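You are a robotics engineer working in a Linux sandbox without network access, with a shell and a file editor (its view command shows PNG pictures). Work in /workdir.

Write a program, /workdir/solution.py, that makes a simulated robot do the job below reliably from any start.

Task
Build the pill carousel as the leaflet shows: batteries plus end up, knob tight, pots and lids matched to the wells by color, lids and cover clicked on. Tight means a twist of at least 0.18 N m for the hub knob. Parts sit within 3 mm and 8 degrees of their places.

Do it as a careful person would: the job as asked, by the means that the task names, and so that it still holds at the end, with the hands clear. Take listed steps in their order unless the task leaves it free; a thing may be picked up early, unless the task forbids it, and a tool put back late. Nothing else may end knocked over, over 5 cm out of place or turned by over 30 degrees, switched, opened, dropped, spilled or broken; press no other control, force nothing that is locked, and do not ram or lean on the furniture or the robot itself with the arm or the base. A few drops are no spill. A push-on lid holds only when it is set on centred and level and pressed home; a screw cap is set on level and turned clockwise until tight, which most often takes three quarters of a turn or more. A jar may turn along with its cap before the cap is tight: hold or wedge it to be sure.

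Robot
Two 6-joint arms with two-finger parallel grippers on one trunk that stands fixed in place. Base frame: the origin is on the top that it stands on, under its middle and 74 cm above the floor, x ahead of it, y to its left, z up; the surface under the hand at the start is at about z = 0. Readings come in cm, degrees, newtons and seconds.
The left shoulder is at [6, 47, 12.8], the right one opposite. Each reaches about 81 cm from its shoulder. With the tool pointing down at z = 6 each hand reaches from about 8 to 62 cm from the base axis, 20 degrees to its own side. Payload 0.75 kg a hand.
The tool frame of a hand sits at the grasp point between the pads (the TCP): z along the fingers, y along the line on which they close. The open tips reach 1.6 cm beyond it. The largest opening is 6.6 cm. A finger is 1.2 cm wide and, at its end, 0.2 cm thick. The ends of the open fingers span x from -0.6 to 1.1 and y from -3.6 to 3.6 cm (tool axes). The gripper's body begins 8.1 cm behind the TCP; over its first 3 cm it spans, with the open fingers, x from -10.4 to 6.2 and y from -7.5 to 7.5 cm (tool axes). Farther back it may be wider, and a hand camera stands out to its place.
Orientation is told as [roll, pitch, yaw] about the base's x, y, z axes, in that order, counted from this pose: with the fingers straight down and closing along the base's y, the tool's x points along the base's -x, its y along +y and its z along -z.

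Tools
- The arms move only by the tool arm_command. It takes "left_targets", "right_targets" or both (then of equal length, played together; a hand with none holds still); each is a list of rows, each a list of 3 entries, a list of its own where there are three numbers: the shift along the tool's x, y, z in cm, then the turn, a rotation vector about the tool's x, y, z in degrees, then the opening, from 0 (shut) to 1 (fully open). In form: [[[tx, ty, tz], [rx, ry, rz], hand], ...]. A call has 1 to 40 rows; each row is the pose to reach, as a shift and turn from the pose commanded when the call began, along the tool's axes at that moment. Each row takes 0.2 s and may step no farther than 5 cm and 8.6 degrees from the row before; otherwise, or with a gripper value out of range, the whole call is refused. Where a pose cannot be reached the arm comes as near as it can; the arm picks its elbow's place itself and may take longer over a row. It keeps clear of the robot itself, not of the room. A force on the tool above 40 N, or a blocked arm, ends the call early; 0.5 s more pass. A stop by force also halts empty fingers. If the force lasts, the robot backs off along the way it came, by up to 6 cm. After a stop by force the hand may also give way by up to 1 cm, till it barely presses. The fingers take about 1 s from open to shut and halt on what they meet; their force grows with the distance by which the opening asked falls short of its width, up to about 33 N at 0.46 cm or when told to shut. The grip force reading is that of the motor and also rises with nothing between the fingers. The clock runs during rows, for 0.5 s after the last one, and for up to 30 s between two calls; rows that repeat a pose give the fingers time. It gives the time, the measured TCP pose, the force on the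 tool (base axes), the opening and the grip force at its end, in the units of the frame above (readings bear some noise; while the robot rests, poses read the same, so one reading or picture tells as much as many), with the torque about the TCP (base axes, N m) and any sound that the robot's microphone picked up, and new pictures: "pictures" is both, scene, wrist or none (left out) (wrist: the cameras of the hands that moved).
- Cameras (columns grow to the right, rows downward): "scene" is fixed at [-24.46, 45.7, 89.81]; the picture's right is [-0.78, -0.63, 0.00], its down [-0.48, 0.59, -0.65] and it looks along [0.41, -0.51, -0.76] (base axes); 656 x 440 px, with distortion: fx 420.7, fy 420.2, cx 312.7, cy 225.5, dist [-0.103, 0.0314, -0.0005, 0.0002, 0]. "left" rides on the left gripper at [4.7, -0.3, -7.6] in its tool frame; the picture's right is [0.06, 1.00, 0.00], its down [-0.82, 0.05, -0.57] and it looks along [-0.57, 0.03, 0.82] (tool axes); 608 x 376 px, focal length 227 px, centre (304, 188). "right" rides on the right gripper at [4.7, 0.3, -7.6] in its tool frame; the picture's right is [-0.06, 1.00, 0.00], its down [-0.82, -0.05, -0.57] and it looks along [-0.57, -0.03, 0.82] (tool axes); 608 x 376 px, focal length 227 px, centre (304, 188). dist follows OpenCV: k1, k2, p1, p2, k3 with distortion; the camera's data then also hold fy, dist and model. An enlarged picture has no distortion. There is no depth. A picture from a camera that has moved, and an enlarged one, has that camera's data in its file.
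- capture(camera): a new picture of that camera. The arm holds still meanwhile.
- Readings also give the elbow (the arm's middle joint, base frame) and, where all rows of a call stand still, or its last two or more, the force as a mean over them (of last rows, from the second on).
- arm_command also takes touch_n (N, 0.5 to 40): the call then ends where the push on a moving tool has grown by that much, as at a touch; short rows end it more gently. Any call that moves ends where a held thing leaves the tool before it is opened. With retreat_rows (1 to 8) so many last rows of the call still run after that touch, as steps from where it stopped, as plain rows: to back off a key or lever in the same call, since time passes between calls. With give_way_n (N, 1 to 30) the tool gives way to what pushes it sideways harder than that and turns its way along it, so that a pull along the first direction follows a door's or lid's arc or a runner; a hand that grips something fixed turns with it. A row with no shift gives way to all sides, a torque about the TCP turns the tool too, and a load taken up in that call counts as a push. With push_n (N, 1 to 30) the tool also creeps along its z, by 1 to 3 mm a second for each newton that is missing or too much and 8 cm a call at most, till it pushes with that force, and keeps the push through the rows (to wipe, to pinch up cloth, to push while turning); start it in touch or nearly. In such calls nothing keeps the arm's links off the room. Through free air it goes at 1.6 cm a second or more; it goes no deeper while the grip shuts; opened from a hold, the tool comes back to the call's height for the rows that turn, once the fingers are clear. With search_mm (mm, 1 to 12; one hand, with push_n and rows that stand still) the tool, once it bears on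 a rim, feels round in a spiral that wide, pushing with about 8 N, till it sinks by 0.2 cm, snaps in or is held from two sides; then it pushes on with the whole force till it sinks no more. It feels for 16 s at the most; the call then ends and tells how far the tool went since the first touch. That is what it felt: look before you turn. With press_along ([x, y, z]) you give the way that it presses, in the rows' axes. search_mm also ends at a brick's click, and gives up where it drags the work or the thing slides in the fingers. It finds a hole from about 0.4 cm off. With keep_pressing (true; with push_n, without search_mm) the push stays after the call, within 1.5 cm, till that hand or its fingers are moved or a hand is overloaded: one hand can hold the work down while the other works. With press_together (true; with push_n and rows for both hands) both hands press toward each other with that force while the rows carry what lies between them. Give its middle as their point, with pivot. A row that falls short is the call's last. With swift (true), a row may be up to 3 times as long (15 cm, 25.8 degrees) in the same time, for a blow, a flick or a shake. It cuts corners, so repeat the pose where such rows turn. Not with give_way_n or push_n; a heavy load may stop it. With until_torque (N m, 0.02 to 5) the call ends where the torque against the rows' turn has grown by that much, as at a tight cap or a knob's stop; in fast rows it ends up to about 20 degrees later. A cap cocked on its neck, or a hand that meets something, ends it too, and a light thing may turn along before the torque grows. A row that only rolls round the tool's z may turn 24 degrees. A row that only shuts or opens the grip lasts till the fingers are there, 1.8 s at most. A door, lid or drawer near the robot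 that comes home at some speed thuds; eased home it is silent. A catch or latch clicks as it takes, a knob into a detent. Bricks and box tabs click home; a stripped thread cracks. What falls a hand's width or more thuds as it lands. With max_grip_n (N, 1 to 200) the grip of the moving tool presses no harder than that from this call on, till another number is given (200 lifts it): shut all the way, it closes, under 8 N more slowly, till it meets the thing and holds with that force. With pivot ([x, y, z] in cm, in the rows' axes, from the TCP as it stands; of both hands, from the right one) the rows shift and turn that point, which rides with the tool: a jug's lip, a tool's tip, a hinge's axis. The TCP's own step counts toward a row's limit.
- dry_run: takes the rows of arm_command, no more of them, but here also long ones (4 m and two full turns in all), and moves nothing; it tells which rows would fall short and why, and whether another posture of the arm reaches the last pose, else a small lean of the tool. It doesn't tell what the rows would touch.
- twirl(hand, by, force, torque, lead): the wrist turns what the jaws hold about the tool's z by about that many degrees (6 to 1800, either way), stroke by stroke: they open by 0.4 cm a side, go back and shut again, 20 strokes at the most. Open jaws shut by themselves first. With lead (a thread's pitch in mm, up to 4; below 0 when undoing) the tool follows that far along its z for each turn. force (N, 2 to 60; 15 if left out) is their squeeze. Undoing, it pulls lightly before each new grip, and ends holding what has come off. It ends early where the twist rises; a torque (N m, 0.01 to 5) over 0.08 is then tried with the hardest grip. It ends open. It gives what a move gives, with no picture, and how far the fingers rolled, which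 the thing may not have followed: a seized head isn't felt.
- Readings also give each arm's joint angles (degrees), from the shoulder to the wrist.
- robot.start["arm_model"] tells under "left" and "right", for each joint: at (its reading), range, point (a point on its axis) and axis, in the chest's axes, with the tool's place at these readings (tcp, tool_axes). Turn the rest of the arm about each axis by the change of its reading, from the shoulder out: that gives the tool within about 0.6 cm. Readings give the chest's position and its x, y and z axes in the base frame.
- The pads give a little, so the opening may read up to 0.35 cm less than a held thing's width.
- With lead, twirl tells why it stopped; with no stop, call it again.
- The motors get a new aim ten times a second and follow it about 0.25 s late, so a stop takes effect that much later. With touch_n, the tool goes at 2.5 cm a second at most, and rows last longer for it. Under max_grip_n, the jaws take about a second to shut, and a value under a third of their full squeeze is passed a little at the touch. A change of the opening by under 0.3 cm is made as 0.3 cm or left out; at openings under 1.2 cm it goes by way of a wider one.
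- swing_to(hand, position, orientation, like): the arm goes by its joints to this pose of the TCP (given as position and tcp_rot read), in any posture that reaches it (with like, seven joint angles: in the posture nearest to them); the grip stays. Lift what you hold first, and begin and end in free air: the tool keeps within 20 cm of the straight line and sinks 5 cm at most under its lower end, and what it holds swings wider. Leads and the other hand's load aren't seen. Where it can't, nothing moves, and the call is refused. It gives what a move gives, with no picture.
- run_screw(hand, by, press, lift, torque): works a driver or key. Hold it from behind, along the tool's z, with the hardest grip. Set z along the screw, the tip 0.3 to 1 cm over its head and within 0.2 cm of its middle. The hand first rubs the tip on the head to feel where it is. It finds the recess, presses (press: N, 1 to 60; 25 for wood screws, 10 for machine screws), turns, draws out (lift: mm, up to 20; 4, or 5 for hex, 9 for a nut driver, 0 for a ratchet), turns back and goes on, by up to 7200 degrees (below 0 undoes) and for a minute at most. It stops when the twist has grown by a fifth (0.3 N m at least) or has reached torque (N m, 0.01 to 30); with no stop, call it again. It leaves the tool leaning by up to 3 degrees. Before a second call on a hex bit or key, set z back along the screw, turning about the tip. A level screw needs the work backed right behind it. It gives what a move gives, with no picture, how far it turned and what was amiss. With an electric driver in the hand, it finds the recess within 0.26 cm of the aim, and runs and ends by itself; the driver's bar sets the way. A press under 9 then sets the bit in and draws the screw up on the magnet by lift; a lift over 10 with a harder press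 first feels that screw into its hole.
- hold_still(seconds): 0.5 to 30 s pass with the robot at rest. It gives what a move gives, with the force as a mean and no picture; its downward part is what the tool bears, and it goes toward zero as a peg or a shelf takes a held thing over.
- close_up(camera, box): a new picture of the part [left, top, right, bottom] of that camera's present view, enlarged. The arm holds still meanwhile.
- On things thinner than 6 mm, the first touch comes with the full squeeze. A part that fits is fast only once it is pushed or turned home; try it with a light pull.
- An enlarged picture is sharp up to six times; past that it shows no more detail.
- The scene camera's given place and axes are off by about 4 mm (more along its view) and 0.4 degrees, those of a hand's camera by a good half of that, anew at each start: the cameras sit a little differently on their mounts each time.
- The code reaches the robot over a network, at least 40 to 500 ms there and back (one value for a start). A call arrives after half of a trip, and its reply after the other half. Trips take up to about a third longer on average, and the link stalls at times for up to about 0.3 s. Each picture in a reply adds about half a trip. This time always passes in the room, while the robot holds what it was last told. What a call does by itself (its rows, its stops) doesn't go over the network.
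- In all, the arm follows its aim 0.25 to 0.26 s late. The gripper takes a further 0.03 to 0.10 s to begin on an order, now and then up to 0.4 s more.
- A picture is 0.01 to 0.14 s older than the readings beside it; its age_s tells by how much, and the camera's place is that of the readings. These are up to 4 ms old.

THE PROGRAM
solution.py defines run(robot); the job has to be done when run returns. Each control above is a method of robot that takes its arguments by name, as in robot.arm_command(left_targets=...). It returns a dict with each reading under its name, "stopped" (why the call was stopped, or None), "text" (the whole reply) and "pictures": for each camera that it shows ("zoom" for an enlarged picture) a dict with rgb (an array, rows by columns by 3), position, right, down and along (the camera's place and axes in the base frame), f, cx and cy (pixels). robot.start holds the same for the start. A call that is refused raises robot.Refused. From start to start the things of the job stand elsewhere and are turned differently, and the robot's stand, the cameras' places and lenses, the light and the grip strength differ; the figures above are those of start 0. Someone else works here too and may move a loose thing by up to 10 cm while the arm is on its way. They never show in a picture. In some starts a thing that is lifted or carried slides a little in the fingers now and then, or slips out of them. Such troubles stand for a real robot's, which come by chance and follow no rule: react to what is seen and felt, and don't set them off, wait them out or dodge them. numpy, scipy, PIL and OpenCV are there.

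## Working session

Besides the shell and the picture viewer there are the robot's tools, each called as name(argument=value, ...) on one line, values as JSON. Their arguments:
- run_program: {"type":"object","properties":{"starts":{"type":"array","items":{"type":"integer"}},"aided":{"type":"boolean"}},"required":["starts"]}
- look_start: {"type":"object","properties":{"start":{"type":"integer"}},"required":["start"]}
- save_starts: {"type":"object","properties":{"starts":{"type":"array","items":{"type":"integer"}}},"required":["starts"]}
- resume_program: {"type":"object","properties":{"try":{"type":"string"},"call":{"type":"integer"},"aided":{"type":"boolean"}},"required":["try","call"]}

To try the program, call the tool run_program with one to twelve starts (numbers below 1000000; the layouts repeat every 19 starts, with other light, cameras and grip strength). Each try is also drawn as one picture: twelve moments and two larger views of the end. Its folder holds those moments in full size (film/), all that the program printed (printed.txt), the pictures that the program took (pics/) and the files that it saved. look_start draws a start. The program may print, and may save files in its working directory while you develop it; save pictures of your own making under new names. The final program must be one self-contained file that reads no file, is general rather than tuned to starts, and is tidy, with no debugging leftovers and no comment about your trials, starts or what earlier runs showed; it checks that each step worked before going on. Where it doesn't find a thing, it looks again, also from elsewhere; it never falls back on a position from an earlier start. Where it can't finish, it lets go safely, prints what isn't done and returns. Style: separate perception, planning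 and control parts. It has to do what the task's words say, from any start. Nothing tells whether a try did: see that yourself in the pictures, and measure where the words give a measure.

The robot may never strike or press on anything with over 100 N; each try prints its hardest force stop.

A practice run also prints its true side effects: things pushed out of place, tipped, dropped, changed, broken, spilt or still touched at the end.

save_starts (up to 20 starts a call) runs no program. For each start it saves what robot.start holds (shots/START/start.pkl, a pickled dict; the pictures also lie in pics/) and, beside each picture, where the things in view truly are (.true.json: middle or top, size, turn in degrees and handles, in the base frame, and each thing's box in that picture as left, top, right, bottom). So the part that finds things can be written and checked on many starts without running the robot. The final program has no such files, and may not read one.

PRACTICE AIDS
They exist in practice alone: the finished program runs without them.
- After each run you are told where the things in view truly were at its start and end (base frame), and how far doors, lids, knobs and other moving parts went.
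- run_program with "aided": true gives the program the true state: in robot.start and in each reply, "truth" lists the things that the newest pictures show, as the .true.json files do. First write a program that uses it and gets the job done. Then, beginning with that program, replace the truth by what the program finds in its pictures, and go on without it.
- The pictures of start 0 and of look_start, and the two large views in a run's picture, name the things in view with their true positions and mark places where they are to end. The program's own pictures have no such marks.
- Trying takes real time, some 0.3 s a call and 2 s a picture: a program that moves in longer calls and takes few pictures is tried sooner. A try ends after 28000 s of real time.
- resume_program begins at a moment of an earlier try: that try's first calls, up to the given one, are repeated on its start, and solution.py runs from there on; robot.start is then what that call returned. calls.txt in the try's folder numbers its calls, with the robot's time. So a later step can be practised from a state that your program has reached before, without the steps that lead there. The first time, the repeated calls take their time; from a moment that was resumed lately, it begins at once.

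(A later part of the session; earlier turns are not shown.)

```bash
cd /workdir && cat src/f_sight.py
```

```text
# ======================================================================================
# Perception: finding the parts, telling their colours and keeping track of them.
# ======================================================================================

TINTS = {'red': (359, 9, 0.72), 'orange': (23, 7, 0.75), 'yellow': (43, 8, 0.78), 'green': (120, 25, 0.45),
         'blue': (224, 14, 0.55), 'purple': (278, 18, 0.48), 'pink': (339, 10, 0.4)}


def colour_cost(seen, colour):
    if seen is None:
        return 2.0
    hue, spread, saturation = TINTS[colour]
    return math.hypot(wrap(seen[0] - hue) / spread, (seen[1] - saturation) / 0.2)


def looks_like(kind, seen):
    """Whether a tint could be that of this kind of part."""
    if seen is None:
        return False
    hue, saturation, brightness = seen
    if kind in (POT, LID):
        return saturation > 0.2 and min(colour_cost(seen, colour) for colour in COLOURS) < 3
    if kind is BUSHING:
        return 20 < hue < 60 and saturation > 0.45
    if kind in (BASE, KNOB):
        return brightness < 0.6 and saturation * brightness < 0.17
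    return saturation < 0.35 and (kind is BATTERY or brightness > 0.25)


def agrees(part, seen):
    """Whether a tint speaks for no other colour than the part's."""
    return not part.colour or colour_cost(seen, part.colour) < min(colour_cost(seen, colour) for colour in COLOURS) + 1


def is_home(kind, offset):
    """Whether a part with this pose relative to its seat counts as being in it, or as ready to be clicked on."""
    if kind in (COVER, LID):
        return np.linalg.norm(offset[:2, 3]) < 0.45 and abs(offset[2, 3]) < 1.0 and tilt_of(offset) < 14
    turned = kind is WHEEL and abs(yaw_of(offset)) > 5
    return np.linalg.norm(offset[:2, 3]) < 0.28 and abs(offset[2, 3]) < 0.4 and tilt_of(offset) < 6 and not turned


@dataclass
class Hold:
    """A part between a hand's fingers, with its pose in the axes of that hand's camera as it was gripped and as last seen."""
    hand: str
    part: Part
    gripped: np.ndarray
    seen: np.ndarray


class World:
    """The parts and what is known of their places."""

    def __init__(self):
        self.belief, self.hold = Belief(), None
        self.leaflet, self.base, self.wheel, self.cover, self.bushing, self.knob = (
            Part(kind) for kind in (LEAFLET, BASE, WHEEL, COVER, BUSHING, KNOB))
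        self.batteries = [Part(BATTERY), Part(BATTERY)]
        self.pots, self.lids = ({colour: Part(kind, colour) for colour in COLOURS} for kind in (POT, LID))
        self.parts = [self.leaflet, self.base, self.wheel, *self.pots.values(), *self.lids.values(), self.cover,
                      *self.batteries, self.knob, self.bushing]

    def pose_of(self, part):
        return self.belief.pose_of(part)

    def seat_pose(self, seat):
        return self.pose_of(seat.carrier) @ seat.offset

    def take_hold(self, hand, part, held):
        self.belief.place(part, self.pose_of(part))
        seen = inverse(self.belief.mount(hand)) @ held
        part.state, self.hold = 'held', Hold(hand, part, seen, seen)

    def held_pose(self):
        """The held part's pose in the tool's axes."""
        return self.belief.mount(self.hold.hand) @ self.hold.seen

    def is_holding(self, hand):
        return self.hold is not None and self.hold.hand == hand

    def lost(self, kind=None):
        return [part for part in self.parts if part.state == 'lost' and kind in (None, part.kind)]

    def solids(self, near, within, but=()):
        """The (shape, pose) pairs of the resting parts around a point."""
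        resting = [(part, self.pose_of(part)) for part in self.parts
                   if part not in but and all(member.state in ('loose', 'fitted') for member in part.stack)]
        return [(part.kind.shape, frame) for part, frame in resting
                if np.linalg.norm(frame[:2, 3] - near[:2]) < within + part.kind.radius + 7 * (part.kind is BASE)]

    def room_at(self, points, but=()):
        """How far points just above the table are from the known things."""
        points = np.c_[points[:, :2], np.full(len(points), 0.2)]
        room = FIXTURES.distances(points)
        for shape, frame in self.solids(points.mean(0), np.ptp(points, axis=0).max() + 12, but):
            room = np.minimum(room, shape.distances(carry(inverse(frame), points)))
        return room


class Eyes:
    """Takes pictures and feeds what they show to the world."""

    def __init__(self, link, world):
        self.link, self.world, self.belief = link, world, world.belief
        self.lenses = {source: View(picture) for source, picture in link.robot.start['pictures'].items()}

    def take(self, source, box=None):
        lens = self.lenses[source]
        box = box or [0, 0, lens.width, lens.height]
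        picture = self.link.call('close_up', camera=source, box=[float(value) for value in box])['pictures']['zoom']
        return self.correct(View(picture, source, self.link.readings.get(f'{source}_finger_gap')))

    def correct(self, view):
        """Bring a view's camera, and the fingers and their load before it, up to date with the belief."""
        view.camera = self.belief.camera(view.source, view.read_camera)
        if view.source in SIDES:
            view.blockers = [(fingers_shape(view.gap), self.tool_of(view))]
        if self.world.is_holding(view.source):
            view.blockers.append((self.world.hold.part.kind.shape, view.camera @ self.world.hold.seen))
        return view

    def tool_of(self, view):
        return view.camera @ inverse(self.belief.mount(view.source))

    def aim_at(self, source, points, tool=None):
        """An enlarged picture that holds these points; a hand's camera needs its tool's pose."""
        lens = self.lenses[source]
        if source in SIDES:
            lens.camera = tool @ self.belief.mount(source)
        size = np.array([lens.width, lens.height], float)
        pixels = np.clip(lens.project(points), 0, size)
        extent = size * np.clip((np.ptp(pixels, axis=0) / size).max(), 0.25, 1)
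        corner = np.clip((pixels.min(0) + pixels.max(0) - extent) / 2, 0, size - extent)
        return self.take(source, [*corner, *(corner + extent)])

    def around(self, part, frame):
        return self.world.solids(frame[:3, 3], part.kind.radius + 5, [part])

    def observe(self, view, part, radius, slack=RESTING, yaws=(0,)):
        """Look for a resting part near its believed place and take in what shows; tells whether it is there."""
        frame = self.world.pose_of(part)
        others = self.around(part, frame)
        fit = match(self.correct(view), part.kind.shape, [spun(frame, yaw) for yaw in yaws], radius, slack, others)
        likely = fit.support > 0.42 and fit.count > 25 and agrees(part, skin_tint(view, part.kind, fit.pose, others))
        surprise = self.belief.see(view, part, fit) if likely else math.inf
        note('   observe', part, view.source, 'sup', fit.support, fit.count, 'miss', fit.pose[:3, 3] - frame[:3, 3], turn_vector(fit.pose[:3, :3] @ frame[:3, :3].T), 'sur', surprise, 'now', self.belief.state(part), 'tint', skin_tint(view, part.kind, fit.pose, others))  #dev
        return surprise < GATE

    def missing(self, view, parts):
        """Those of the resting parts that ought to show plainly in a view and don't."""
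        for part in parts:
            frame = self.world.pose_of(part)
            others = self.around(part, frame)
            if part.kind.radius > 15 * view.pixel_size(frame[:3, 3]) and share_in_sight(view, part.kind.shape, frame, others) > 0.8:
                fit = match(view, part.kind.shape, [frame], 1.0, RESTING, others)
                note('   audit', part, fit.support, fit.count)  #dev
                if fit.support < 0.35:
                    yield part

    def candidates(self, view, kind, attitude):
        """Fits of this kind of part on the free table, each with its merit."""
        small = min(kind.radius, 2.4)
        for frame, scale in comb(view, kind, attitude, lambda points: self.world.room_at(points) > small - 0.8,
                                 len(self.world.lost(kind)) + 2):
            others = self.world.solids(frame[:3, 3], kind.radius + 5)
            fit = polish(view, kind.shape, frame, scale, (2, 2, 6, 1, 1, 0.6), others)
            fit.tint = skin_tint(view, kind, fit.pose, others)
            merit = fit.support * min(1.0, 0.3 + share_in_sight(view, kind.shape, fit.pose, others)) if fit.count else 0
            if merit > 0.35: note('   cand', kind.name, view.source, 'merit', merit, fit.support, fit.count, fit.pose[:3, 3], yaw_of(fit.pose), fit.tint, looks_like(kind, fit.tint))  #dev
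            if merit > kind.least_merit and looks_like(kind, fit.tint):
                yield merit, view, fit, frame

    def find(self, kind, views, attitude=UPRIGHT):
        """Give the lost parts of a kind the places of the best candidates in these views."""
        lost, chosen, sure = self.world.lost(kind), [], 0
        for view in views:
            if sure < len(lost):
                chosen = sorted(chosen + list(self.candidates(self.correct(view), kind, attitude)), key=lambda found: -found[0])
                chosen = [found for k, found in enumerate(chosen)
                          if all(distance(found[3], other[3]) > 1.6 * max(kind.radius, 2) for other in chosen[:k])]
                sure = sum(found[0] > kind.least_merit + 0.15 for found in chosen)
        costs = np.array([[-4 * merit + (colour_cost(fit.tint, part.colour) if part.colour else 0) for part in lost]
                          for merit, _, fit, _ in chosen]).reshape(len(chosen), len(lost))
        for row, column in zip(*linear_sum_assignment(np.minimum(costs, 0))):
            if costs[row, column] < 0:
                self.adopt(lost[column], *chosen[row][1:])

    def adopt(self, part, view, fit, frame):
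        """Begin to track a part from a fit and the resting pose that goes with it."""
        if part.kind is WHEEL:
            fit.pose = self.match_wells(view, fit.pose)
        if part.kind is BATTERY and is_lying(frame):
            fit.pose, frame = self.match_ends(view, fit.pose, frame)
        if part.kind.period or is_lying(frame):
            frame = spun(frame, yaw_of(fit.pose) - yaw_of(frame))
        self.belief.place(part, frame, max(2.0, part.kind.radius / 5))
        part.state = 'loose'
        self.belief.see(view, part, fit)
        note('found', part, self.belief.state(part), 'sup', fit.support, fit.tint)  #dev

    def match_wells(self, view, frame):
        """The wheel's pose, turned by whole wells so that their colours agree."""
        seen = [tint(view, carry(frame, circle(2.14, WELL_RIM, WELLS[colour]))) for colour in COLOURS]
        shift = min(range(7), key=lambda k: sum(min(colour_cost(seen[(i + k) % 7], colour), 4) for i, colour in enumerate(COLOURS)))
        return frame @ standing(0, 0, 0, -shift * 360 / 7)

    @staticmethod
    def match_ends(view, *frames):
        """These poses of a lying battery, turned end for end if its green end shows where the silver one should."""
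        ends = [carry(frames[0], [[0, 0, z] for z in np.linspace(low, low + 1, 8)]) for low in (0.5, 3.5)]
        redness = [np.median(view.sample(view.lab, view.project(end + 0.8 * UP))[:, 1]) for end in ends]
        note('   ends', redness)  #dev
        flip = pose(turn([180, 0, 0]), [0, 0, BATTERY.height]) if redness[0] > redness[1] else UPRIGHT
        return [frame @ flip for frame in frames]

    def calibrate(self, part, views):
        """Learn the errors of the arms and cameras from every view that shows enough of a large part."""
        for view in views:
            frame = self.world.pose_of(part)
            if share_in_sight(self.correct(view), part.kind.shape, frame) > 0.35:
                self.observe(view, part, 3.0, VAGUE, (-4, 0, 4))

    def measure_hold(self, view, margin):
        """Take in how the held part sits between the fingers; tells whether it shows there."""
        hold, tool = self.world.hold, self.tool_of(self.correct(view))
        view.blockers.pop()
        frame, pads = view.camera @ hold.gripped, carry(tool, [0, 0, TIP - 0.5])
        strays = [pose(None, pads - drop * UP) @ pose(turn(swing * tool[:3, 1])) @ shifted(frame, -pads)
                  for swing in (-30, -20, -10, 0, 10, 20, 30) for drop in (0, 0.8)]
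        fit, firm = verify(view, hold.part.kind.shape, frame, self.around(hold.part, frame), strays, margin)
        note('   in hand', hold.part, 'sup', fit.support, fit.count, 'firm' if firm else 'SLID', 'pos', (inverse(tool) @ fit.pose)[:3, 3], 'moved', tool[:3, :3].T @ (fit.pose[:3, 3] - frame[:3, 3]), tool[:3, :3].T @ turn_vector(fit.pose[:3, :3] @ frame[:3, :3].T), 'tint', skin_tint(view, hold.part.kind, fit.pose))  #dev
        if fit.support < 0.36:
            return False
        hold.seen = inverse(view.camera) @ fit.pose
        if not firm or np.linalg.norm(fit.pose[:3, 3] - frame[:3, 3]) > 0.35:
            hold.gripped = hold.seen
        return True

    def measure_seated(self, view, part):
        """The pose of a part that has just been let go, or None if it doesn't show where it was left."""
        frame = self.world.pose_of(part)
        strays = [shifted(frame, lift * UP) for lift in (0, 0.7, 1.4, 2.1)]
        fit, firm = verify(self.correct(view), part.kind.shape, frame, self.around(part, frame), strays)
        note('   seated', part, 'sup', fit.support, fit.count, firm, fit.pose[:3, 3] - frame[:3, 3], tilt_of(fit.pose))  #dev
        if fit.support < 0.42:
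            return None
        if firm and self.belief.see(view, part, fit) < GATE:
            return self.world.pose_of(part)
        return fit.pose
```

```bash
cd /workdir && cat src/g_plan.py src/h_control.py
```

```text
# ======================================================================================
# Planning: which hand takes a part, how it is turned, and which way it goes.
# ======================================================================================

PRECISE_STRETCH, FULL_STRETCH = 58.6, 59.8
LEANS, STEEP_LEANS = (0, 10, 20, 28), (45, 53, 60, -30, -38)
RELAY_COST = 3.0
PLAY = (0.9, 0.6, 0.35)


@dataclass
class Grasp:
    """One end of a move: the tool's pose, and how far each finger stands off the part while open."""
    cost: float = math.inf
    tool: np.ndarray = None
    play: float = 0.0


@dataclass
class Move:
    """`stop` is a resting pose on the way to the seat, or None if the move ends there."""
    hand: str = ''
    take: Grasp = None
    leave: Grasp = None
    stop: np.ndarray = None
    cost: float = math.inf


def bearing(hand, frame):
    return heading(frame[:3, 3] - shoulder(hand))


def tool_yaw(tool):
    return heading(tool[:3, 1]) - 90


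def twist_of(hand, tool):
    return wrap(tool_yaw(tool) - bearing(hand, tool))


def around(hand, radius, angle, z, lean=0.0):
    """A tool pose that points away from the shoulder; positive angles are on the arm's outer side."""
    angle *= SIDES[hand]
    return pose(pointing(angle, lean), [*(shoulder(hand)[:2] + radius * spin(2, angle)[:2, 0]), z])


def within_reach(hand, tool):
    wrist = tool[:3, 3] - HAND * tool[:3, 2] - shoulder(hand)
    excess = math.hypot(*wrist[:2]) - math.sqrt(max(FULL_STRETCH ** 2 - wrist[2] ** 2, 0))
    return shifted(tool, -max(excess, 0) * unit(wrist * [1, 1, 0]))


def grip_pose(kind, point, yaw, lean):
    """The tool's pose with the fingertips' pads at this point."""
    axes = pointing(yaw, lean)
    return pose(axes, point - axes @ [0 if kind is KNOB else 0.2, 0, TIP - 0.15 - 0.5 * math.sin(math.radians(abs(lean)))])


def grip_point(kind, frame):
    if is_lying(frame):
        return carry(frame, [0, 0, 0.62 * kind.height]) + max(1.15 - kind.radius, 0) * UP
    return carry(frame, [0, 0, kind.height - kind.bite + 0.15])


def cheapest(options):
    return min(options, key=lambda option: option.cost)


def outline(kind):
    """Points on a part's outside."""
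    if kind is COVER:
        return np.array(list(itertools.product((-2.36, 0, 2.36), np.linspace(-4.36, 4.36, 5), (0, 4.47))))
    top = WELL_RIM if kind is WHEEL else kind.height
    return np.r_[circle(kind.radius, 0, count=int(8 + 4 * kind.radius)), circle(kind.radius, top, count=12), [[0, 0, 0]]]


class Planner:
    def __init__(self, world):
        self.world = world

    def obstacles(self, near, within, but=()):
        return [(FIXTURES, np.eye(4)), *self.world.solids(near, within, but)]

    @staticmethod
    def room(points, obstacles):
        """How far each point is from the table and the obstacles."""
        room = points[:, 2].copy()
        for shape, frame in obstacles:
            room = np.minimum(room, shape.distances(carry(inverse(frame), points)))
        return room

    def grasp_at(self, hand, kind, tool, obstacles):
        """What it costs to bring the hand down to this pose and to open or shut it there."""
        raised = shifted(tool, 3 * UP)
        joints = joints_for(hand, tool)
        if stretch(hand, raised) > PRECISE_STRETCH or (np.abs(joints - JOINT_RANGE.mean(1)) > np.ptp(JOINT_RANGE, axis=1) / 2 - 8).any():
            return Grasp()
        cramp = max(18 - np.linalg.norm((tool[:3, 3] - HAND * tool[:3, 2] - shoulder(hand))[:2]), 0)
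        strain = max(stretch(hand, raised) - 54, 0) ** 2 / 20 + cramp ** 2 / 20 + abs(twist_of(hand, tool)) / 150
        best = Grasp()
        for play in PLAY:
            points, needs = hand_points(min(kind.width + 2 * play, WIDEST))
            low = carry(tool, points)
            spare = self.room(np.r_[low, low + 6 * UP], obstacles) - np.tile(needs, 2)
            spare[:len(low)] += (low[:, 2] < 0.6) * 0.3
            cost = strain + PLAY[0] - play + 4 * max(0.5 - spare.min(), 0)
            if spare.min() > 0 and cost < best.cost:
                best = Grasp(cost, tool, play)
            if spare.min() > 0.5 or spare.min() < -0.8:
                break
        return best

    def grasps(self, hand, part, frame, lean):
        """The grasps of a part at this pose, by their yaw relative to it."""
        obstacles = self.obstacles(frame[:3, 3], 16, [part])
        yaws = (0, 180) if is_lying(frame) else (90, 270) if part.kind is COVER else range(0, 360, 15)
        point = grip_point(part.kind, frame)
        return [self.grasp_at(hand, part.kind, grip_pose(part.kind, point, yaw_of(frame) + yaw, lean), obstacles) for yaw in yaws]

    def release(self, hand, part, held, goal):
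        """The cheapest way to leave a part, held as it is, at its goal."""
        obstacles = self.obstacles(goal[:3, 3], 16, [part])
        step = 360 if part.kind is WHEEL or is_lying(goal) else part.kind.period or 15
        return cheapest(self.grasp_at(hand, part.kind, spun(goal, yaw) @ inverse(held), obstacles) for yaw in np.arange(0, 360, step))

    @staticmethod
    def pair(hand, kind, lean, takes, leaves):
        """The cheapest move from these grasps at its two ends; the wheel must be held the same way at both."""
        pairs = zip(takes, leaves) if kind is WHEEL else [(cheapest(takes), cheapest(leaves))]
        return cheapest(Move(hand, take, leave, None, take.cost + leave.cost + abs(lean) / 10) for take, leave in pairs)

    def aside(self, hand, part, held, attitude, take=Grasp(0.0)):
        """The cheapest move that leaves a part, held so, on the free table; if it lies, then with its foot outward."""
        best = Move()
        for spot in self.free_spots(part, hand, count=12):
            rest = (spun(spot, 90) if is_lying(attitude) else spot) @ attitude
            leave = self.release(hand, part, held, rest)
            best = cheapest([best, Move(hand, take, leave, rest, take.cost + leave.cost + RELAY_COST * is_lying(rest))])
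            if leave.cost < 1:
                break
        return best

    def onward(self, hand, part, held, goal, regrip):
        """The move for a part that is in the hand already: to its goal if that can be, else to where it can be gripped anew."""
        askew = part.kind is KNOB and (angle_between(held[:3, 2], -UP) > 4 or abs(held[0, 3]) > 0.5)
        leave = Grasp() if regrip or askew else self.release(hand, part, held, goal)
        if leave.cost < math.inf and angle_between(leave.tool[:3, 2], -UP) < 35:
            return Move(hand, Grasp(0.0), leave, None, leave.cost)
        return cheapest(self.aside(hand, part, held, attitude) for attitude in part.kind.attitudes)

    def righting(self, part):
        """The next move that gets a lying part on its foot; it may first have to be laid where the hand has room to lean."""
        start = self.world.pose_of(part)
        for attitude, leans in ((UPRIGHT, STEEP_LEANS), (part.kind.lying, LEANS + STEEP_LEANS)):
            takes = sorted(((take.cost, hand, take) for hand in SIDES for lean in leans
                            for take in self.grasps(hand, part, start, lean) if take.cost < math.inf), key=lambda way: way[0])
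            best = cheapest([Move(), *(self.aside(hand, part, inverse(take.tool) @ start, attitude, take) for _, hand, take in takes[:6])])
            if best.cost < math.inf:
                break
        return best

    def move(self, part, goal):
        """The next move that brings a part toward its goal, by way of a free spot if that is better."""
        kind, start = part.kind, self.world.pose_of(part)
        if is_lying(start):
            return self.righting(part)
        ways = [(hand, lean) for hand in SIDES for lean in LEANS + (-10, -20) * (kind is COVER)]
        takes = {way: self.grasps(way[0], part, start, way[1]) for way in ways}
        leaves = {way: self.grasps(way[0], part, goal, way[1]) for way in ways if kind is not KNOB or way[1] == 0}
        best = cheapest(self.pair(way[0], kind, way[1], takes[way], leaves[way]) for way in leaves)
        first, second = (min(ends, key=lambda way: min(grasp.cost for grasp in ends[way]) + abs(way[1]) / 10) for ends in (takes, leaves))
        least = sum(min(grasp.cost for grasp in ends[way]) + abs(way[1]) / 10 for ends, way in ((takes, first), (leaves, second)))
        for spot in self.free_spots(part, first[0], second[0]) if least + RELAY_COST < best.cost else ():
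            move = self.pair(first[0], kind, first[1], takes[first], self.grasps(first[0], part, spot, first[1]))
            onward = self.pair(second[0], kind, second[1], self.grasps(second[0], part, spot, second[1]), leaves[second])
            if move.cost + onward.cost + RELAY_COST < best.cost:
                best = Move(move.hand, move.take, move.leave, spot, move.cost + onward.cost + RELAY_COST)
        return best

    def handle(self, lids):
        """The hand, its pose and the lid by which the wheel is turned most easily."""
        ways = []
        for hand, lid, lean in itertools.product(SIDES, lids, LEANS):
            frame = self.world.pose_of(lid)
            tool = pose(pointing(bearing(hand, frame), lean))
            tool = shifted(tool, carry(frame, [0, 0, LID.height]) - carry(tool, lowest_tip(tool)))
            if self.room(carry(tool, hand_points(0)[0]), self.obstacles(frame[:3, 3], 16, lid.stack)).min() > 0.2:
                ways.append((max(stretch(hand, tool) - 50, 0) + lean / 5, hand, tool, lid))
        return min(ways, key=lambda way: way[0])[1:]

    def free_spots(self, part, *hands, count=6):
        """Resting poses on the free table that these hands reach with ease, the best first."""
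        grid = np.array([(x, y, 0) for x in np.arange(6, 50, 1.5) for y in np.arange(-45, 46, 1.5)])
        room = self.world.room_at(grid, [part]) - part.kind.radius
        spans = np.array([np.linalg.norm(grid[:, :2] - shoulder(hand)[:2], axis=1) for hand in hands])
        high = self.room(grid + 9 * UP, self.obstacles(grid.mean(0), 70, [part]))
        merit = (np.minimum(room, 4) + 0.3 * np.minimum(high, 8) - 0.5 * np.maximum(spans - 49, 0).sum(0) - 0.3 * np.maximum(22 - spans, 0).sum(0)
                 - 0.02 * np.linalg.norm(grid - self.world.pose_of(part)[:3, 3], axis=1))
        spots = []
        for k in np.argsort(-merit):
            if room[k] > 1.2 and len(spots) < count and all(np.linalg.norm(grid[k] - spot[:3, 3]) > 4 for spot in spots):
                spots.append(standing(*grid[k], 0.5 * (bearing(hands[0], pose(None, grid[k])) + bearing(hands[-1], pose(None, grid[k]))) + 90))
        return spots

    @staticmethod
    def viewpoints(middle):
        """Hands and their poses for looking at a place from two sides, and then at the table around it, the nearest first."""
        grid = sorted((np.array(place, float) for place in itertools.product((10, 26, 42, 58), range(-63, 64, 18))),
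                      key=lambda place: np.linalg.norm(place - middle))
        for place, twist in [(middle, 0), (middle, 70), (middle, -70)] + [(place, 0) for place in grid]:
            hand = 'left' if place[1] > 0 else 'right'
            away = place - shoulder(hand)[:2]
            if np.linalg.norm(away) > 8:
                yaw, reach = heading(away) + twist, np.linalg.norm(away)
                axes = pointing(yaw, np.clip(1.5 * (reach - 50), 0, 18) * (twist == 0))
                spot = shoulder(hand)[:2] + unit(away) * np.clip(reach - 4 * (twist == 0), 17, 48)
                yield hand, pose(axes, [*spot, 17])

    def route(self, hand, start, goal, gap, load=None):
        """Tool poses from start to goal that keep the hand, and the points of its load, clear of everything."""
        points, needs = hand_points(gap)
        if load is not None:
            points, needs = np.r_[points, load], np.r_[needs, np.full(len(load), 0.1)]
        obstacles = self.obstacles((start[:3, 3] + goal[:3, 3]) / 2, distance(start, goal) / 2 + 30)
        best = (-math.inf, None)
        for lift, bow in itertools.product((0, 2, 4, 6, 8, 11, 14, 18, 22), (0, 1, -1)):
            path = self.arch(hand, start, goal, min(start[2, 3], goal[2, 3]) + lift, bow)
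            spare = (self.room(np.vstack([carry(tool, points) for tool in path]), obstacles).reshape(len(path), -1) - needs).min(1)
            gone = np.r_[0, np.cumsum(np.linalg.norm(np.diff([tool[:3, 3] for tool in path], axis=0), axis=1))]
            wanted = np.minimum(1.6, np.minimum(spare[0] + 0.15 * gone, spare[-1] + 0.15 * (gone[-1] - gone)))
            cramped = max(0, 15 - min(distance(tool, pose(None, shoulder(hand))) for tool in path[len(path) // 3:-len(path) // 3]))
            merit = (spare - wanted).min() - 0.1 * cramped
            if merit > best[0] + 0.05:
                best = (merit, path)
            if merit > -0.1:
                break
        if best[0] < -0.1: note('   tight route', best[0])  #dev
        return best[1]

    @staticmethod
    def arch(hand, start, goal, height, bow):
        """A path that rises to a height, crosses straight or bowed about the shoulder, and comes down."""
        ends, foot = np.array([start[:3, 3], goal[:3, 3]]), shoulder(hand) * [1, 1, 0]
        radii = np.linalg.norm(ends[:, :2] - foot[:2], axis=1)
        bearings, twists = [bearing(hand, tool) for tool in (start, goal)], [twist_of(hand, tool) for tool in (start, goal)]
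        leans = [turn_vector(spin(2, -tool_yaw(tool)) @ tool[:3, :3] @ TOOL_DOWN) for tool in (start, goal)]
        span = max(distance(start, goal), abs(twists[1] - twists[0]) / 5, np.linalg.norm(leans[1] - leans[0]) / 4, 1.0)
        path = []
        for t in np.linspace(0, 1, int(span / 1.5) + 2):
            straight = ends[0] + t * (ends[1] - ends[0])
            curved = foot + np.interp(t, (0, 1), radii) * spin(2, np.interp(t, (0, 1), bearings))[:, 0]
            place = curved if bow > 0 else straight + bow * 0.3 * min(span, 40) * math.sin(math.pi * t) * unit(curved - foot)
            yaw = heading(place - foot) + np.interp(t, (0, 1), twists)
            axes = spin(2, yaw) @ turn(leans[0] + t * (leans[1] - leans[0])) @ TOOL_DOWN
            path.append(pose(axes, [*place[:2], max(height, min(ends[:, 2]) if height > min(ends[:, 2]) else straight[2])]))
        for k, tool in enumerate(path):
            along = span * k / (len(path) - 1)
            tool[2, 3] = max(tool[2, 3], start[2, 3] - 0.7 * along, goal[2, 3] - 0.7 * (span - along))
        path = [start, *steps_between(start, path[0], 1.5), *path[1:], *steps_between(path[-1], goal, 1.5)]
        return [start, *(within_reach(hand, tool) for tool in path[1:-1]), goal]


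# ======================================================================================
# Control: moving an arm with soft, sticky joints to where it is truly wanted.
# ======================================================================================

STIFFNESS = np.radians([43, 265, 227, 10, 37, 10])
SHOULDER_JOINT, WRIST_JOINTS = 1, [3, 4]


class Mishap(Exception):
    """Something went otherwise than planned; the step can be tried again."""


class Link:
    """The line to the robot; it keeps the latest readings and the sounds heard."""

    def __init__(self, robot):
        self.robot, self.readings, self.sounds = robot, robot.start, ''

    def call(self, name, **arguments):
        try:
            reply = getattr(self.robot, name)(**arguments)
        except self.robot.Refused as refusal:
            raise Mishap(f'refused: {refusal}') from refusal
        if 'left_position' in reply:
            self.readings = reply
        self.sounds += ''.join(re.findall(r'heard:.*', reply['text']))
        return reply

    def heard_click(self):
        return bool(re.search('snap|click', self.sounds))


class Arm:
    """`aim` is the commanded pose, `read` the one that the motors tell and `tool` the true one.

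    A joint rests anywhere in a band about its aim plus its sag. To turn it, the aim leads by the band's half
    width; to keep it still, the aim goes to the band's middle.
    """

    def __init__(self, link, belief, hand):
        self.link, self.belief, self.hand = link, belief, hand
        self.aim, self.aim_known, self.opening, self.bias = self.read, False, WIDEST, np.zeros(6)

    def reading(self, name):
        return self.link.readings[f'{self.hand}_{name}']

    @property
    def read(self):
        return pose(Rotation.from_euler('xyz', self.reading('tcp_rot'), degrees=True).as_matrix() @ TOOL_DOWN,
                    self.reading('position'))

    @property
    def joints(self):
        return joints_for(self.hand, self.read)

    @property
    def tool(self):
        return self.belief.true_tool(self.hand, self.read)

    @property
    def gap(self):
        return self.reading('finger_gap')

    def still(self, joints):
        """The aim at which the joints rest at these angles."""
        return joints - 0.46 * gravity_load(self.hand, joints) - self.bias

    def band(self, joints):
        return 0.22 + 0.245 * np.abs(gravity_load(self.hand, joints))

    def take_charge(self):
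        """In free air, tell the arm outright to be where it is, so that its aim is known."""
        aim = tool_at(self.hand, self.still(self.joints))
        self.link.call('swing_to', hand=self.hand, position=aim[:3, 3].tolist(), like=self.reading('joint angles'),
                       orientation=Rotation.from_matrix(aim[:3, :3] @ TOOL_DOWN).as_euler('xyz', degrees=True).tolist())
        self.aim, self.aim_known = aim, True

    def send(self, rows, end, **options):
        """One call with these shifts and turns, which leave the aim at the pose `end`."""
        rows = [[shift.tolist(), vector.tolist(), min(self.opening / WIDEST, 1.0)] for shift, vector in rows]
        reply = self.link.call('arm_command', **{f'{self.hand}_targets': rows}, **options)
        if reply['stopped']:
            self.aim, self.aim_known = self.read, False
            raise Mishap(reply['stopped'])
        self.aim = end

    def play(self, aims, **options):
        """Send aims that are given as joint angles."""
        poses = []
        for joints in aims:
            poses += steps_between(poses[-1] if poses else self.aim, tool_at(self.hand, joints), 4.8, 8.4)
        while poses:
            rows = [(move[:3, 3], turn_vector(move[:3, :3])) for move in inverse(self.aim) @ np.array(poses[:40])]
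            rows = list(itertools.takewhile(lambda row: np.linalg.norm(row[1]) < 165, rows))
            self.send(rows, poses[len(rows) - 1], **options)
            poses = poses[len(rows):]

    def lead(self, path, **options):
        """Bring the joints through these angles and keep them at the last ones."""
        path = np.array([self.joints, *path])
        ahead, behind = (np.clip(np.arange(1, len(path)) + k, 0, len(path) - 1) for k in (1, -3))
        ways = np.clip((path[ahead] - path[behind]) / 0.15, -1, 1)
        aims = [self.still(joints) + way * self.band(joints) for joints, way in zip(path[1:], ways)]
        self.play([*aims, aims[-1], aims[-1], self.still(path[-1])], **options)
        return self.joints - path[-1]

    def follow(self, tools, **options):
        return self.lead([self.belief.read_joints(self.hand, tool) for tool in tools], **options)

    def slide(self, *goals, pace=0.6):
        """Go straight from pose to pose."""
        self.follow([tool for a, b in zip([self.tool, *goals], goals) for tool in steps_between(a, b, pace)])
        note('   slide off', self.tool[:3, 3] - goals[-1][:3, 3], 'F', self.reading('contact_force'))  #dev

    def travel(self, path, pace):
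        """Follow a path through free air at up to `pace` cm a row, starting and ending gently."""
        lengths = [max(np.linalg.norm(b[:3, 3] - a[:3, 3]), pace * angle_apart(a, b) / 7.5, 1e-6) for a, b in zip(path, path[1:])]
        marks, tools, gone = np.r_[0, np.cumsum(lengths)], [], 0.0
        while gone < marks[-1]:
            gone = min(marks[-1], gone + min(pace, 0.8 + 0.5 * gone, 0.5 + 0.35 * (marks[-1] - gone)))
            k = min(np.searchsorted(marks, gone, side='right'), len(path) - 1)
            tools.append(between(path[k - 1], path[k], (gone - marks[k - 1]) / lengths[k - 1]))
        miss = self.follow(tools)
        note('   travel', self.hand, 'miss', miss, 'bias', self.bias)  #dev
        if self.aim_known:
            self.bias += 0.2 * np.clip(miss, -0.5, 0.5) * [0, 1, 1, 0, 1, 0]
        else:
            self.take_charge()

    def point_at(self, joints, point):
        """Where a point of the tool truly is when the motors tell these angles."""
        return carry(tool_at(self.hand, joints + self.belief.joint_error(self.hand, joints)), point)

    def dipped(self, joints, point, z):
        """The angles after the shoulder alone has brought a point of the tool to this height."""
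        joints = joints.copy()
        for _ in range(2):
            now = self.point_at(joints, point)
            joints[SHOULDER_JOINT] += math.degrees((now[2] - z) / np.linalg.norm((now - shoulder(self.hand))[:2]))
        return joints

    def dip(self, point, z):
        """Raise or lower a point of the tool by the shoulder alone, which hardly lets it stray sideways."""
        start, goal = self.joints, self.dipped(self.joints, point, z)
        lead = np.sign(goal - start) * self.band(goal)
        aims = np.tile(joints_for(self.hand, self.aim), (7, 1))
        moving = [self.still(start + share * (goal - start)) + lead for share in (0, 0.35, 0.7, 1, 1, 1)]
        aims[:, SHOULDER_JOINT] = np.array([*moving, self.still(goal)])[:, SHOULDER_JOINT]
        self.play(aims)
        note('   dip', 'moved', self.joints - goal)  #dev

    def line_up(self, point, target, tolerance, tries=6):
        """Turn the wrist until a dip would bring a point of the tool to the target; tells how far off it stays."""
        for attempt in range(tries + 1):
            joints = self.joints
            there = self.dipped(joints, point, target[2])
            miss = (self.point_at(there, point) - target)[:2]
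            note('   line up', attempt, miss)  #dev
            if np.linalg.norm(miss) < tolerance * (1 + 0.12 * attempt) or attempt == tries:
                return float(np.linalg.norm(miss))
            reach = np.array([self.point_at(self.dipped(there + step, point, target[2]), point) - self.point_at(there, point)
                              for step in np.eye(6)[WRIST_JOINTS]])[:, :2].T
            change = np.zeros(6)
            change[WRIST_JOINTS] = -np.linalg.solve(reach, miss)
            change[WRIST_JOINTS] *= np.abs(change[WRIST_JOINTS]) * np.linalg.norm(reach, axis=0) > 0.5 * tolerance
            self.shake(joints + change, np.sign(change))

    def shake(self, joints, ways):
        """Rock the chosen joints about these angles, ever less, so that they stick in the band's middle."""
        middle = np.where(ways, self.still(joints), joints_for(self.hand, self.aim))
        self.play([middle + ways * swing for swing in (0.9, -0.9, 0.8, -0.7, 0.6, -0.5, 0.4, -0.3, 0)])

    def press(self, point, force):
        """Bear straight down on what a point of the tool rests on."""
        joints = self.joints
        sink = np.array([self.point_at(joints - step / 2, point)[2] - self.point_at(joints + step / 2, point)[2] for step in np.eye(6)])
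        bend = force * np.degrees(sink) / 100 / STIFFNESS
        start, goal = joints_for(self.hand, self.aim), self.still(joints) + bend + np.clip(bend / 0.3, -1, 1) * self.band(joints)
        self.play([start + share * (goal - start) for share in (0.35, 0.7, 1, 1)])
        note('   press', force, 'z', self.point_at(self.joints, point), 'F', self.reading('contact_force'), self.link.sounds)  #dev

    def lower_until_touch(self):
        with contextlib.suppress(Mishap):
            self.follow(steps_between(self.tool, shifted(self.tool, (TIP - self.tool[2, 3]) * UP), 0.5), touch_n=12)

    def relax(self):
        self.play([self.still(self.joints)] * 2)

    def set_fingers(self, opening, **options):
        self.opening = opening
        self.send([np.zeros((2, 3))], self.aim, **options)

    def roll(self, angle, pace, **options):
        """Turn the hand about its own axis, clockwise as seen from behind it."""
        vectors = np.outer(np.linspace(0, angle, math.ceil(abs(angle) / pace) + 1)[1:], UP)
        self.send([(np.zeros(3), vector) for vector in vectors], self.aim @ pose(turn(vectors[-1])), **options)
```

```bash
cd /workdir && sed -n 1,300p src/i_job.py
```

```text
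# ======================================================================================
# The job: getting about and finding things.
# ======================================================================================

VIEWPOINTS = ((48, -60, 0), (44, -10, 10), (32, -10, 10), (26, 10, 0), (14, 40, -10), (14, 0, 0), (14, -80, 0), (21, -80, 0),
              (32, -30, 0))
WIDE = [104, 0, 504, 247]


class Trouble(Exception):
    """A step that can't be done."""


def ball(kind, frame, margin):
    return carry(frame, [0, 0, kind.height / 2]), math.hypot(kind.radius, kind.height / 2) + margin


class Scout:
    """Moves the hands about and keeps the world up to date."""

    def __init__(self, robot):
        self.link, self.world = Link(robot), World()
        self.eyes, self.planner = Eyes(self.link, self.world), Planner(self.world)
        self.arms = {hand: Arm(self.link, self.world.belief, hand) for hand in SIDES}
        self.parked, self.given_up = set(), set()

    def go(self, hand, goal):
        """Bring a hand to a pose, with the other one out of its way."""
        for other in set(SIDES) - self.parked - {hand}:
            self.park(other)
        self.parked.discard(hand)
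        self.drive(hand, goal)

    def drive(self, hand, goal):
        arm, world, goal = self.arms[hand], self.world, within_reach(hand, goal)
        if world.is_holding(hand):
            load = carry(world.held_pose(), outline(world.hold.part.kind))
            arm.travel(self.planner.route(hand, arm.tool, goal, arm.gap, load), 3.2)
        else:
            arm.travel(self.planner.route(hand, arm.tool, goal, max(arm.gap, arm.opening)), 4.2)

    def park(self, hand):
        self.drive(hand, around(hand, 27, -12, 20))
        self.parked.add(hand)

    def view_from(self, hand, tool):
        self.go(hand, tool)
        if self.arms[hand].opening < WIDEST and not self.world.is_holding(hand):
            self.arms[hand].set_fingers(WIDEST)
        return self.eyes.take(hand, WIDE)

    def look(self, hand, *balls):
        """An enlarged picture of these (middle, radius) pairs."""
        points = [middle + radius * way for middle, radius in balls for way in np.r_[np.eye(3), -np.eye(3)]]
        return self.eyes.aim_at(hand, np.array(points), self.arms[hand].tool)

    def survey(self):
        world, eyes = self.world, self.eyes
        far_side = np.array(list(itertools.product((42, 70), (-35, 45), (0, 26))), float)
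        scenes, views = [], {}
        for hand, arm in self.arms.items():
            self.drive(hand, pose(arm.tool[:3, :3], [*arm.tool[:2, 3], max(arm.tool[2, 3], 24)]))
        for hand in SIDES:
            scenes.append(eyes.aim_at('scene', far_side))
            views[hand] = [self.view_from(hand, around(hand, radius, angle, 25, lean)) for radius, angle, lean in VIEWPOINTS]
        left, right = views['left'], views['right']
        eyes.find(LEAFLET, scenes)
        for part, order in ((world.base, [view for pair in zip(left, right) for view in pair]), (world.wheel, left[::-1] + right)):
            eyes.find(part.kind, order)
            self.require(part)
            eyes.calibrate(part, left + right + scenes)
        eyes.find(LEAFLET, left[:4] + right[:4])
        for kind in (POT, LID):
            eyes.find(kind, right[::-1] + left)
        for kind in (COVER, KNOB, BATTERY, BUSHING):
            eyes.find(kind, left[::-1] + right)
        note('LOST', [str(part) for part in world.lost()])  #dev

    def search(self, part, patience=None):
        """Look for a lost part from nearby, beginning where it was last or where its like are; tells whether it was found."""
        world = self.world
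        known = [other for other in world.parts if other.attitude is not None and other.kind is not LEAFLET]
        hints = [other for other in known if other is part] or [other for other in known if other.kind is part.kind] or known
        middle = np.mean([world.pose_of(other)[:2, 3] for other in hints], axis=0) if hints else np.array([30.0, 0.0])
        note('SEARCH', part, middle)  #dev
        for hand, tool in itertools.islice(self.planner.viewpoints(middle), patience):
            view = self.view_from(hand, tool)
            for attitude in part.kind.attitudes:
                self.eyes.find(part.kind, [view], attitude)
                if part.state != 'lost':
                    return True
        return False

    def require(self, part):
        if part.state == 'lost' and not self.search(part):
            raise Trouble(f'the {part} is nowhere to be seen')

    def find_lost(self, needed):
        """Look everywhere for the lost parts that are needed now, and briefly for those that might be in the way."""
        for part in self.world.lost():
            if part in needed:
                self.require(part)
            elif part.state == 'lost' and part not in self.given_up | {self.world.leaflet} and not self.search(part, 9):
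                self.given_up.add(part)


# ======================================================================================
# The job: taking parts and putting them in their places.
# ======================================================================================

POT_ORDER = ('green', 'yellow', 'orange', 'red', 'pink', 'purple', 'blue')
LARGE = (COVER, WHEEL)
CLICK_FORCES = (17, 22, 27, 31)
THREAD_PITCH, TWIST_WANTED, TWIST_ENOUGH = 0.125, 0.44, 0.36


class Builder(Scout):
    """`move` is the move under way; `setbacks` counts the mishaps with its part, `mishaps` those since it was gripped."""

    def __init__(self, robot):
        super().__init__(robot)
        self.move, self.setbacks, self.mishaps = None, 0, 0

    @property
    def arm(self):
        return self.arms[self.move.hand]

    @property
    def load(self):
        return self.world.hold.part

    @property
    def load_pose(self):
        return self.arm.tool @ self.world.held_pose()

    @property
    def foot(self):
        """The middle of the held part's underside, in the tool's axes."""
        return self.world.held_pose()[:3, 3]

    def steps(self):
        """The parts and their seats in the leaflet's order."""
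        world, base, wheel = self.world, self.world.base, self.world.wheel
        for battery, hole in zip(world.batteries, CELL_HOLES):
            yield battery, Seat(base, standing(*hole, 2.4), 2.0, HOLDER_TOP - 2.4, 0.05, (base,))
        yield world.cover, Seat(base, standing(13.72, 0, 3.2), 4.3, HOLDER_TOP - 3.2, 0.07, (base, *world.batteries))
        yield world.bushing, Seat(base, standing(0, 0, DECK), 4.8, PIN_TOP - DECK, 0.07, (base, world.cover))
        yield wheel, Seat(base, standing(0, 0, 2.4), 4.6, 3.6, 0.06, (base, world.bushing))
        yield world.knob, Seat(base, standing(0, 0, 6.05), 1.0, PIN_TOP - 6.05, 0.06, (wheel,))
        for colour in POT_ORDER:
            yield world.pots[colour], Seat(wheel, standing(*WELLS[colour], WELL_FLOOR), 1.6, WELL_RIM - WELL_FLOOR, 0.08, (wheel,))
        for colour in POT_ORDER:
            yield world.lids[colour], Seat(world.pots[colour], standing(0, 0, 2.5), 1.3, 0.9, 0.06, (wheel, world.pots[colour]))

    # ---------------------------------------------------------------- taking

    def sight(self, part):
        """Make sure from above that a part and its neighbours are where they were."""
        world, eyes = self.world, self.eyes
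        view = eyes.take(self.move.hand, WIDE)
        world.belief.loosen(part, [0.6, 0.6, 4])
        gone = [] if eyes.observe(view, part, 1.5) else [part]
        gone += eyes.missing(eyes.correct(view), [other for other in world.parts if other.state == 'loose' and other is not part])
        for other in gone:
            other.state = 'lost'
        if gone:
            raise Mishap(f'the {gone[0]} is not where it was')

    def pick(self, part):
        kind, world, arm, take = part.kind, self.world, self.arm, self.move.take
        planned = world.pose_of(part)
        arm.opening = min(kind.width + 2 * take.play, WIDEST)
        self.go(arm.hand, shifted(take.tool, (kind.bite + (9 if kind is WHEEL else 4.5)) * UP))
        self.sight(part)
        frame = world.pose_of(part)
        if kind.period or is_lying(frame):
            grip = frame @ inverse(planned) @ take.tool
        else:
            grip = shifted(take.tool, frame[:3, 3] - planned[:3, 3])
        tips = np.array([0, 0, TIP])
        arm.slide(shifted(grip, (kind.bite + 2) * UP), shifted(grip, (kind.bite + 0.5) * UP), pace=1.0)
        arm.line_up(tips, carry(grip, tips) + (kind.bite + 0.5) * UP, 0.1 if kind is KNOB else take.play / 3.5, 3)
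        arm.slide(grip)
        for _ in range(3):
            if not -0.35 < arm.tool[2, 3] - grip[2, 3] < 0.17:
                arm.dip(tips, carry(grip, tips)[2] - 0.05)
        arm.set_fingers(0, max_grip_n=200)
        note('   gripped', part, 'gap', arm.gap, arm.reading('finger_force'), 'off', arm.tool[:3, 3] - grip[:3, 3])  #dev
        if not self.fits_fingers(kind):
            part.state = 'lost'
            raise Mishap(f'the fingers missed the {part}')
        held = inverse(arm.tool) @ frame
        held[1, 3] -= carry(held, [0, 0, kind.height - kind.bite / 2])[1]
        world.take_hold(arm.hand, part, held)
        self.mishaps = 0

    def fits_fingers(self, kind):
        return self.arm.opening == 0 and -0.55 < self.arm.gap - kind.width < 0.2

    def tool_for(self, goal, height=0.0):
        """The tool's pose that has the held part so far above its goal, turned as planned as far as the part allows."""
        kind, back = self.load.kind, inverse(self.world.held_pose())
        spare = wrap(tool_yaw(self.move.leave.tool) - tool_yaw(goal @ back))
        if kind is WHEEL or is_lying(goal):
            spare = 0
        elif kind.period:
            spare -= wrap(spare, kind.period)
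        return shifted(spun(goal, spare), height * UP) @ back

    def check_load(self, goal, marks=(), shift=0.07):
        """Measure the held part and the marks of its goal in one picture; returns the marks that showed."""
        part, world, before = self.load, self.world, self.load_pose
        if not self.fits_fingers(part.kind):
            raise Mishap(f'the {part} has left the fingers')
        view = self.look(self.move.hand, ball(part.kind, before, 0.3), (goal[:3, 3], part.kind.radius + 2.5))
        if not self.eyes.measure_hold(view, 0.07 + 0.02 * self.setbacks):
            raise Mishap(f'the {part} does not show between the fingers')
        after = self.load_pose
        if np.linalg.norm(after[:3, 3] - before[:3, 3]) > 0.5 or angle_between(after[:3, 2], before[:3, 2]) > 4:
            raise Mishap(f'the {part} has slid in the fingers')
        if marks:
            world.belief.unsettle(marks[-1], shift)
        return [mark for mark in marks if self.eyes.observe(view, mark, 0.5 + 3 * shift)]

    # ---------------------------------------------------------------- leaving

    def let_go(self, goal, carrier=None):
        """Open the fingers on a part that rests at about this pose and lift them clear of it."""
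        arm, part, kind = self.arm, self.load, self.load.kind
        arm.relax()
        tool, frame = arm.tool, self.load_pose
        arm.set_fingers(min(kind.width + 2 * min(self.move.leave.play, 0.6), WIDEST))
        rest = spun(pose(goal[:3, :3], [*frame[:2, 3], goal[2, 3]]), yaw_of(frame) - yaw_of(goal))
        self.world.belief.place(part, rest, 0.15, carrier)
        part.state, self.world.hold = 'loose', None
        top = shifted(tool, (kind.bite + (9 if kind is WHEEL else 3.5)) * UP)
        arm.slide(shifted(tool, (kind.bite + 0.5) * UP), within_reach(arm.hand, top), pace=0.8)

    def set_down(self):
        arm, spot = self.arm, self.move.stop
        self.go(arm.hand, self.tool_for(spot, 2.0))
        if self.mishaps < 5:
            self.check_load(spot)
        arm.slide(self.tool_for(spot, 0.8), self.tool_for(spot, -0.15), pace=0.4)
        if self.load_pose[2, 3] > spot[2, 3] + 0.5 and self.mishaps < 5:
            raise Mishap(f'something lies under the {self.load}')
        self.let_go(spot)

    def preview(self, seat):
        """Look at a seat with the hand as it will stand there, before a large part hides it."""
        world, hand = self.world, self.move.hand
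        view = self.view_from(hand, shifted(self.move.leave.tool, (seat.clear + 2) * UP))
        world.belief.unsettle(seat.marks[-1], 0.25)
        if not [mark for mark in seat.marks if self.eyes.observe(view, mark, 1.2)]:
            self.find_again(seat)

    def approach(self, seat):
        """Carry the held part over its seat."""
        goal, large = self.world.seat_pose(seat), self.load.kind in LARGE
        self.go(self.move.hand, self.tool_for(goal, seat.clear + 1.6))
        if not self.check_load(goal, seat.marks, 0.05 if large else 0.25) and not large:
            self.find_again(seat)

    def find_again(self, seat):
        """Look for a seat from higher up, else count the base as lost; either way the move must be planned anew."""
        base = self.world.base
        for hand, tool in itertools.islice(self.planner.viewpoints(self.world.pose_of(base)[:2, 3]), 3):
            view = self.view_from(hand, shifted(tool, 5 * UP))
            self.world.belief.loosen(base, [2, 2, 6])
            if self.eyes.observe(view, seat.marks[0], 4.0, VAGUE, (-8, 0, 8)):
                break
        else:
            base.state = 'lost'
        raise Mishap(f'the {seat.carrier} was not where it had been')

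    def enter(self, seat):
        """Bring the held part into the mouth of its seat."""
        arm, world = self.arm, self.world
        for attempt, nudge in enumerate((0, 0.07, -0.07)):
            goal = world.seat_pose(seat)
            joints = arm.dipped(world.belief.read_joints(arm.hand, self.tool_for(goal, seat.mouth)), self.foot, goal[2, 3] + seat.mouth + 0.3)
            hover = world.belief.true_tool(arm.hand, tool_at(arm.hand, joints))
            arm.slide(*([] if attempt else [shifted(hover, (seat.clear + 0.5 - seat.mouth) * UP)]), hover)
            self.check_load(goal, seat.marks)
            mouth = world.seat_pose(seat)[:3, 3] + seat.mouth * UP + nudge * hover[:3, 0] * [1, 1, 0]
            if not 0.12 < self.load_pose[2, 3] - mouth[2] < 0.6:
                arm.dip(self.foot, mouth[2] + 0.3)
            if arm.line_up(self.foot, mouth, seat.tolerance) < 3 * seat.tolerance and self.sinks(mouth[2]):
                return
            arm.dip(self.foot, mouth[2] + 0.5)
        raise Mishap(f'the {self.load} does not go in')

    def sinks(self, level):
        """Lower the held part; tells whether it gets below this level, as far as its kind can without a push or a turn."""
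        for depth in (0.55, 0.9):
            self.arm.dip(self.foot, level - depth)
            note('   ENTRY', self.load, depth, self.load_pose[2, 3] - level, self.load_pose[:3, 3], 'F', self.arm.reading('contact_force'), 'stretch', stretch(self.arm.hand, self.arm.tool), self.link.sounds)  #dev
            if self.load.kind is KNOB or self.load_pose[2, 3] < level - 0.55 * depth:
```

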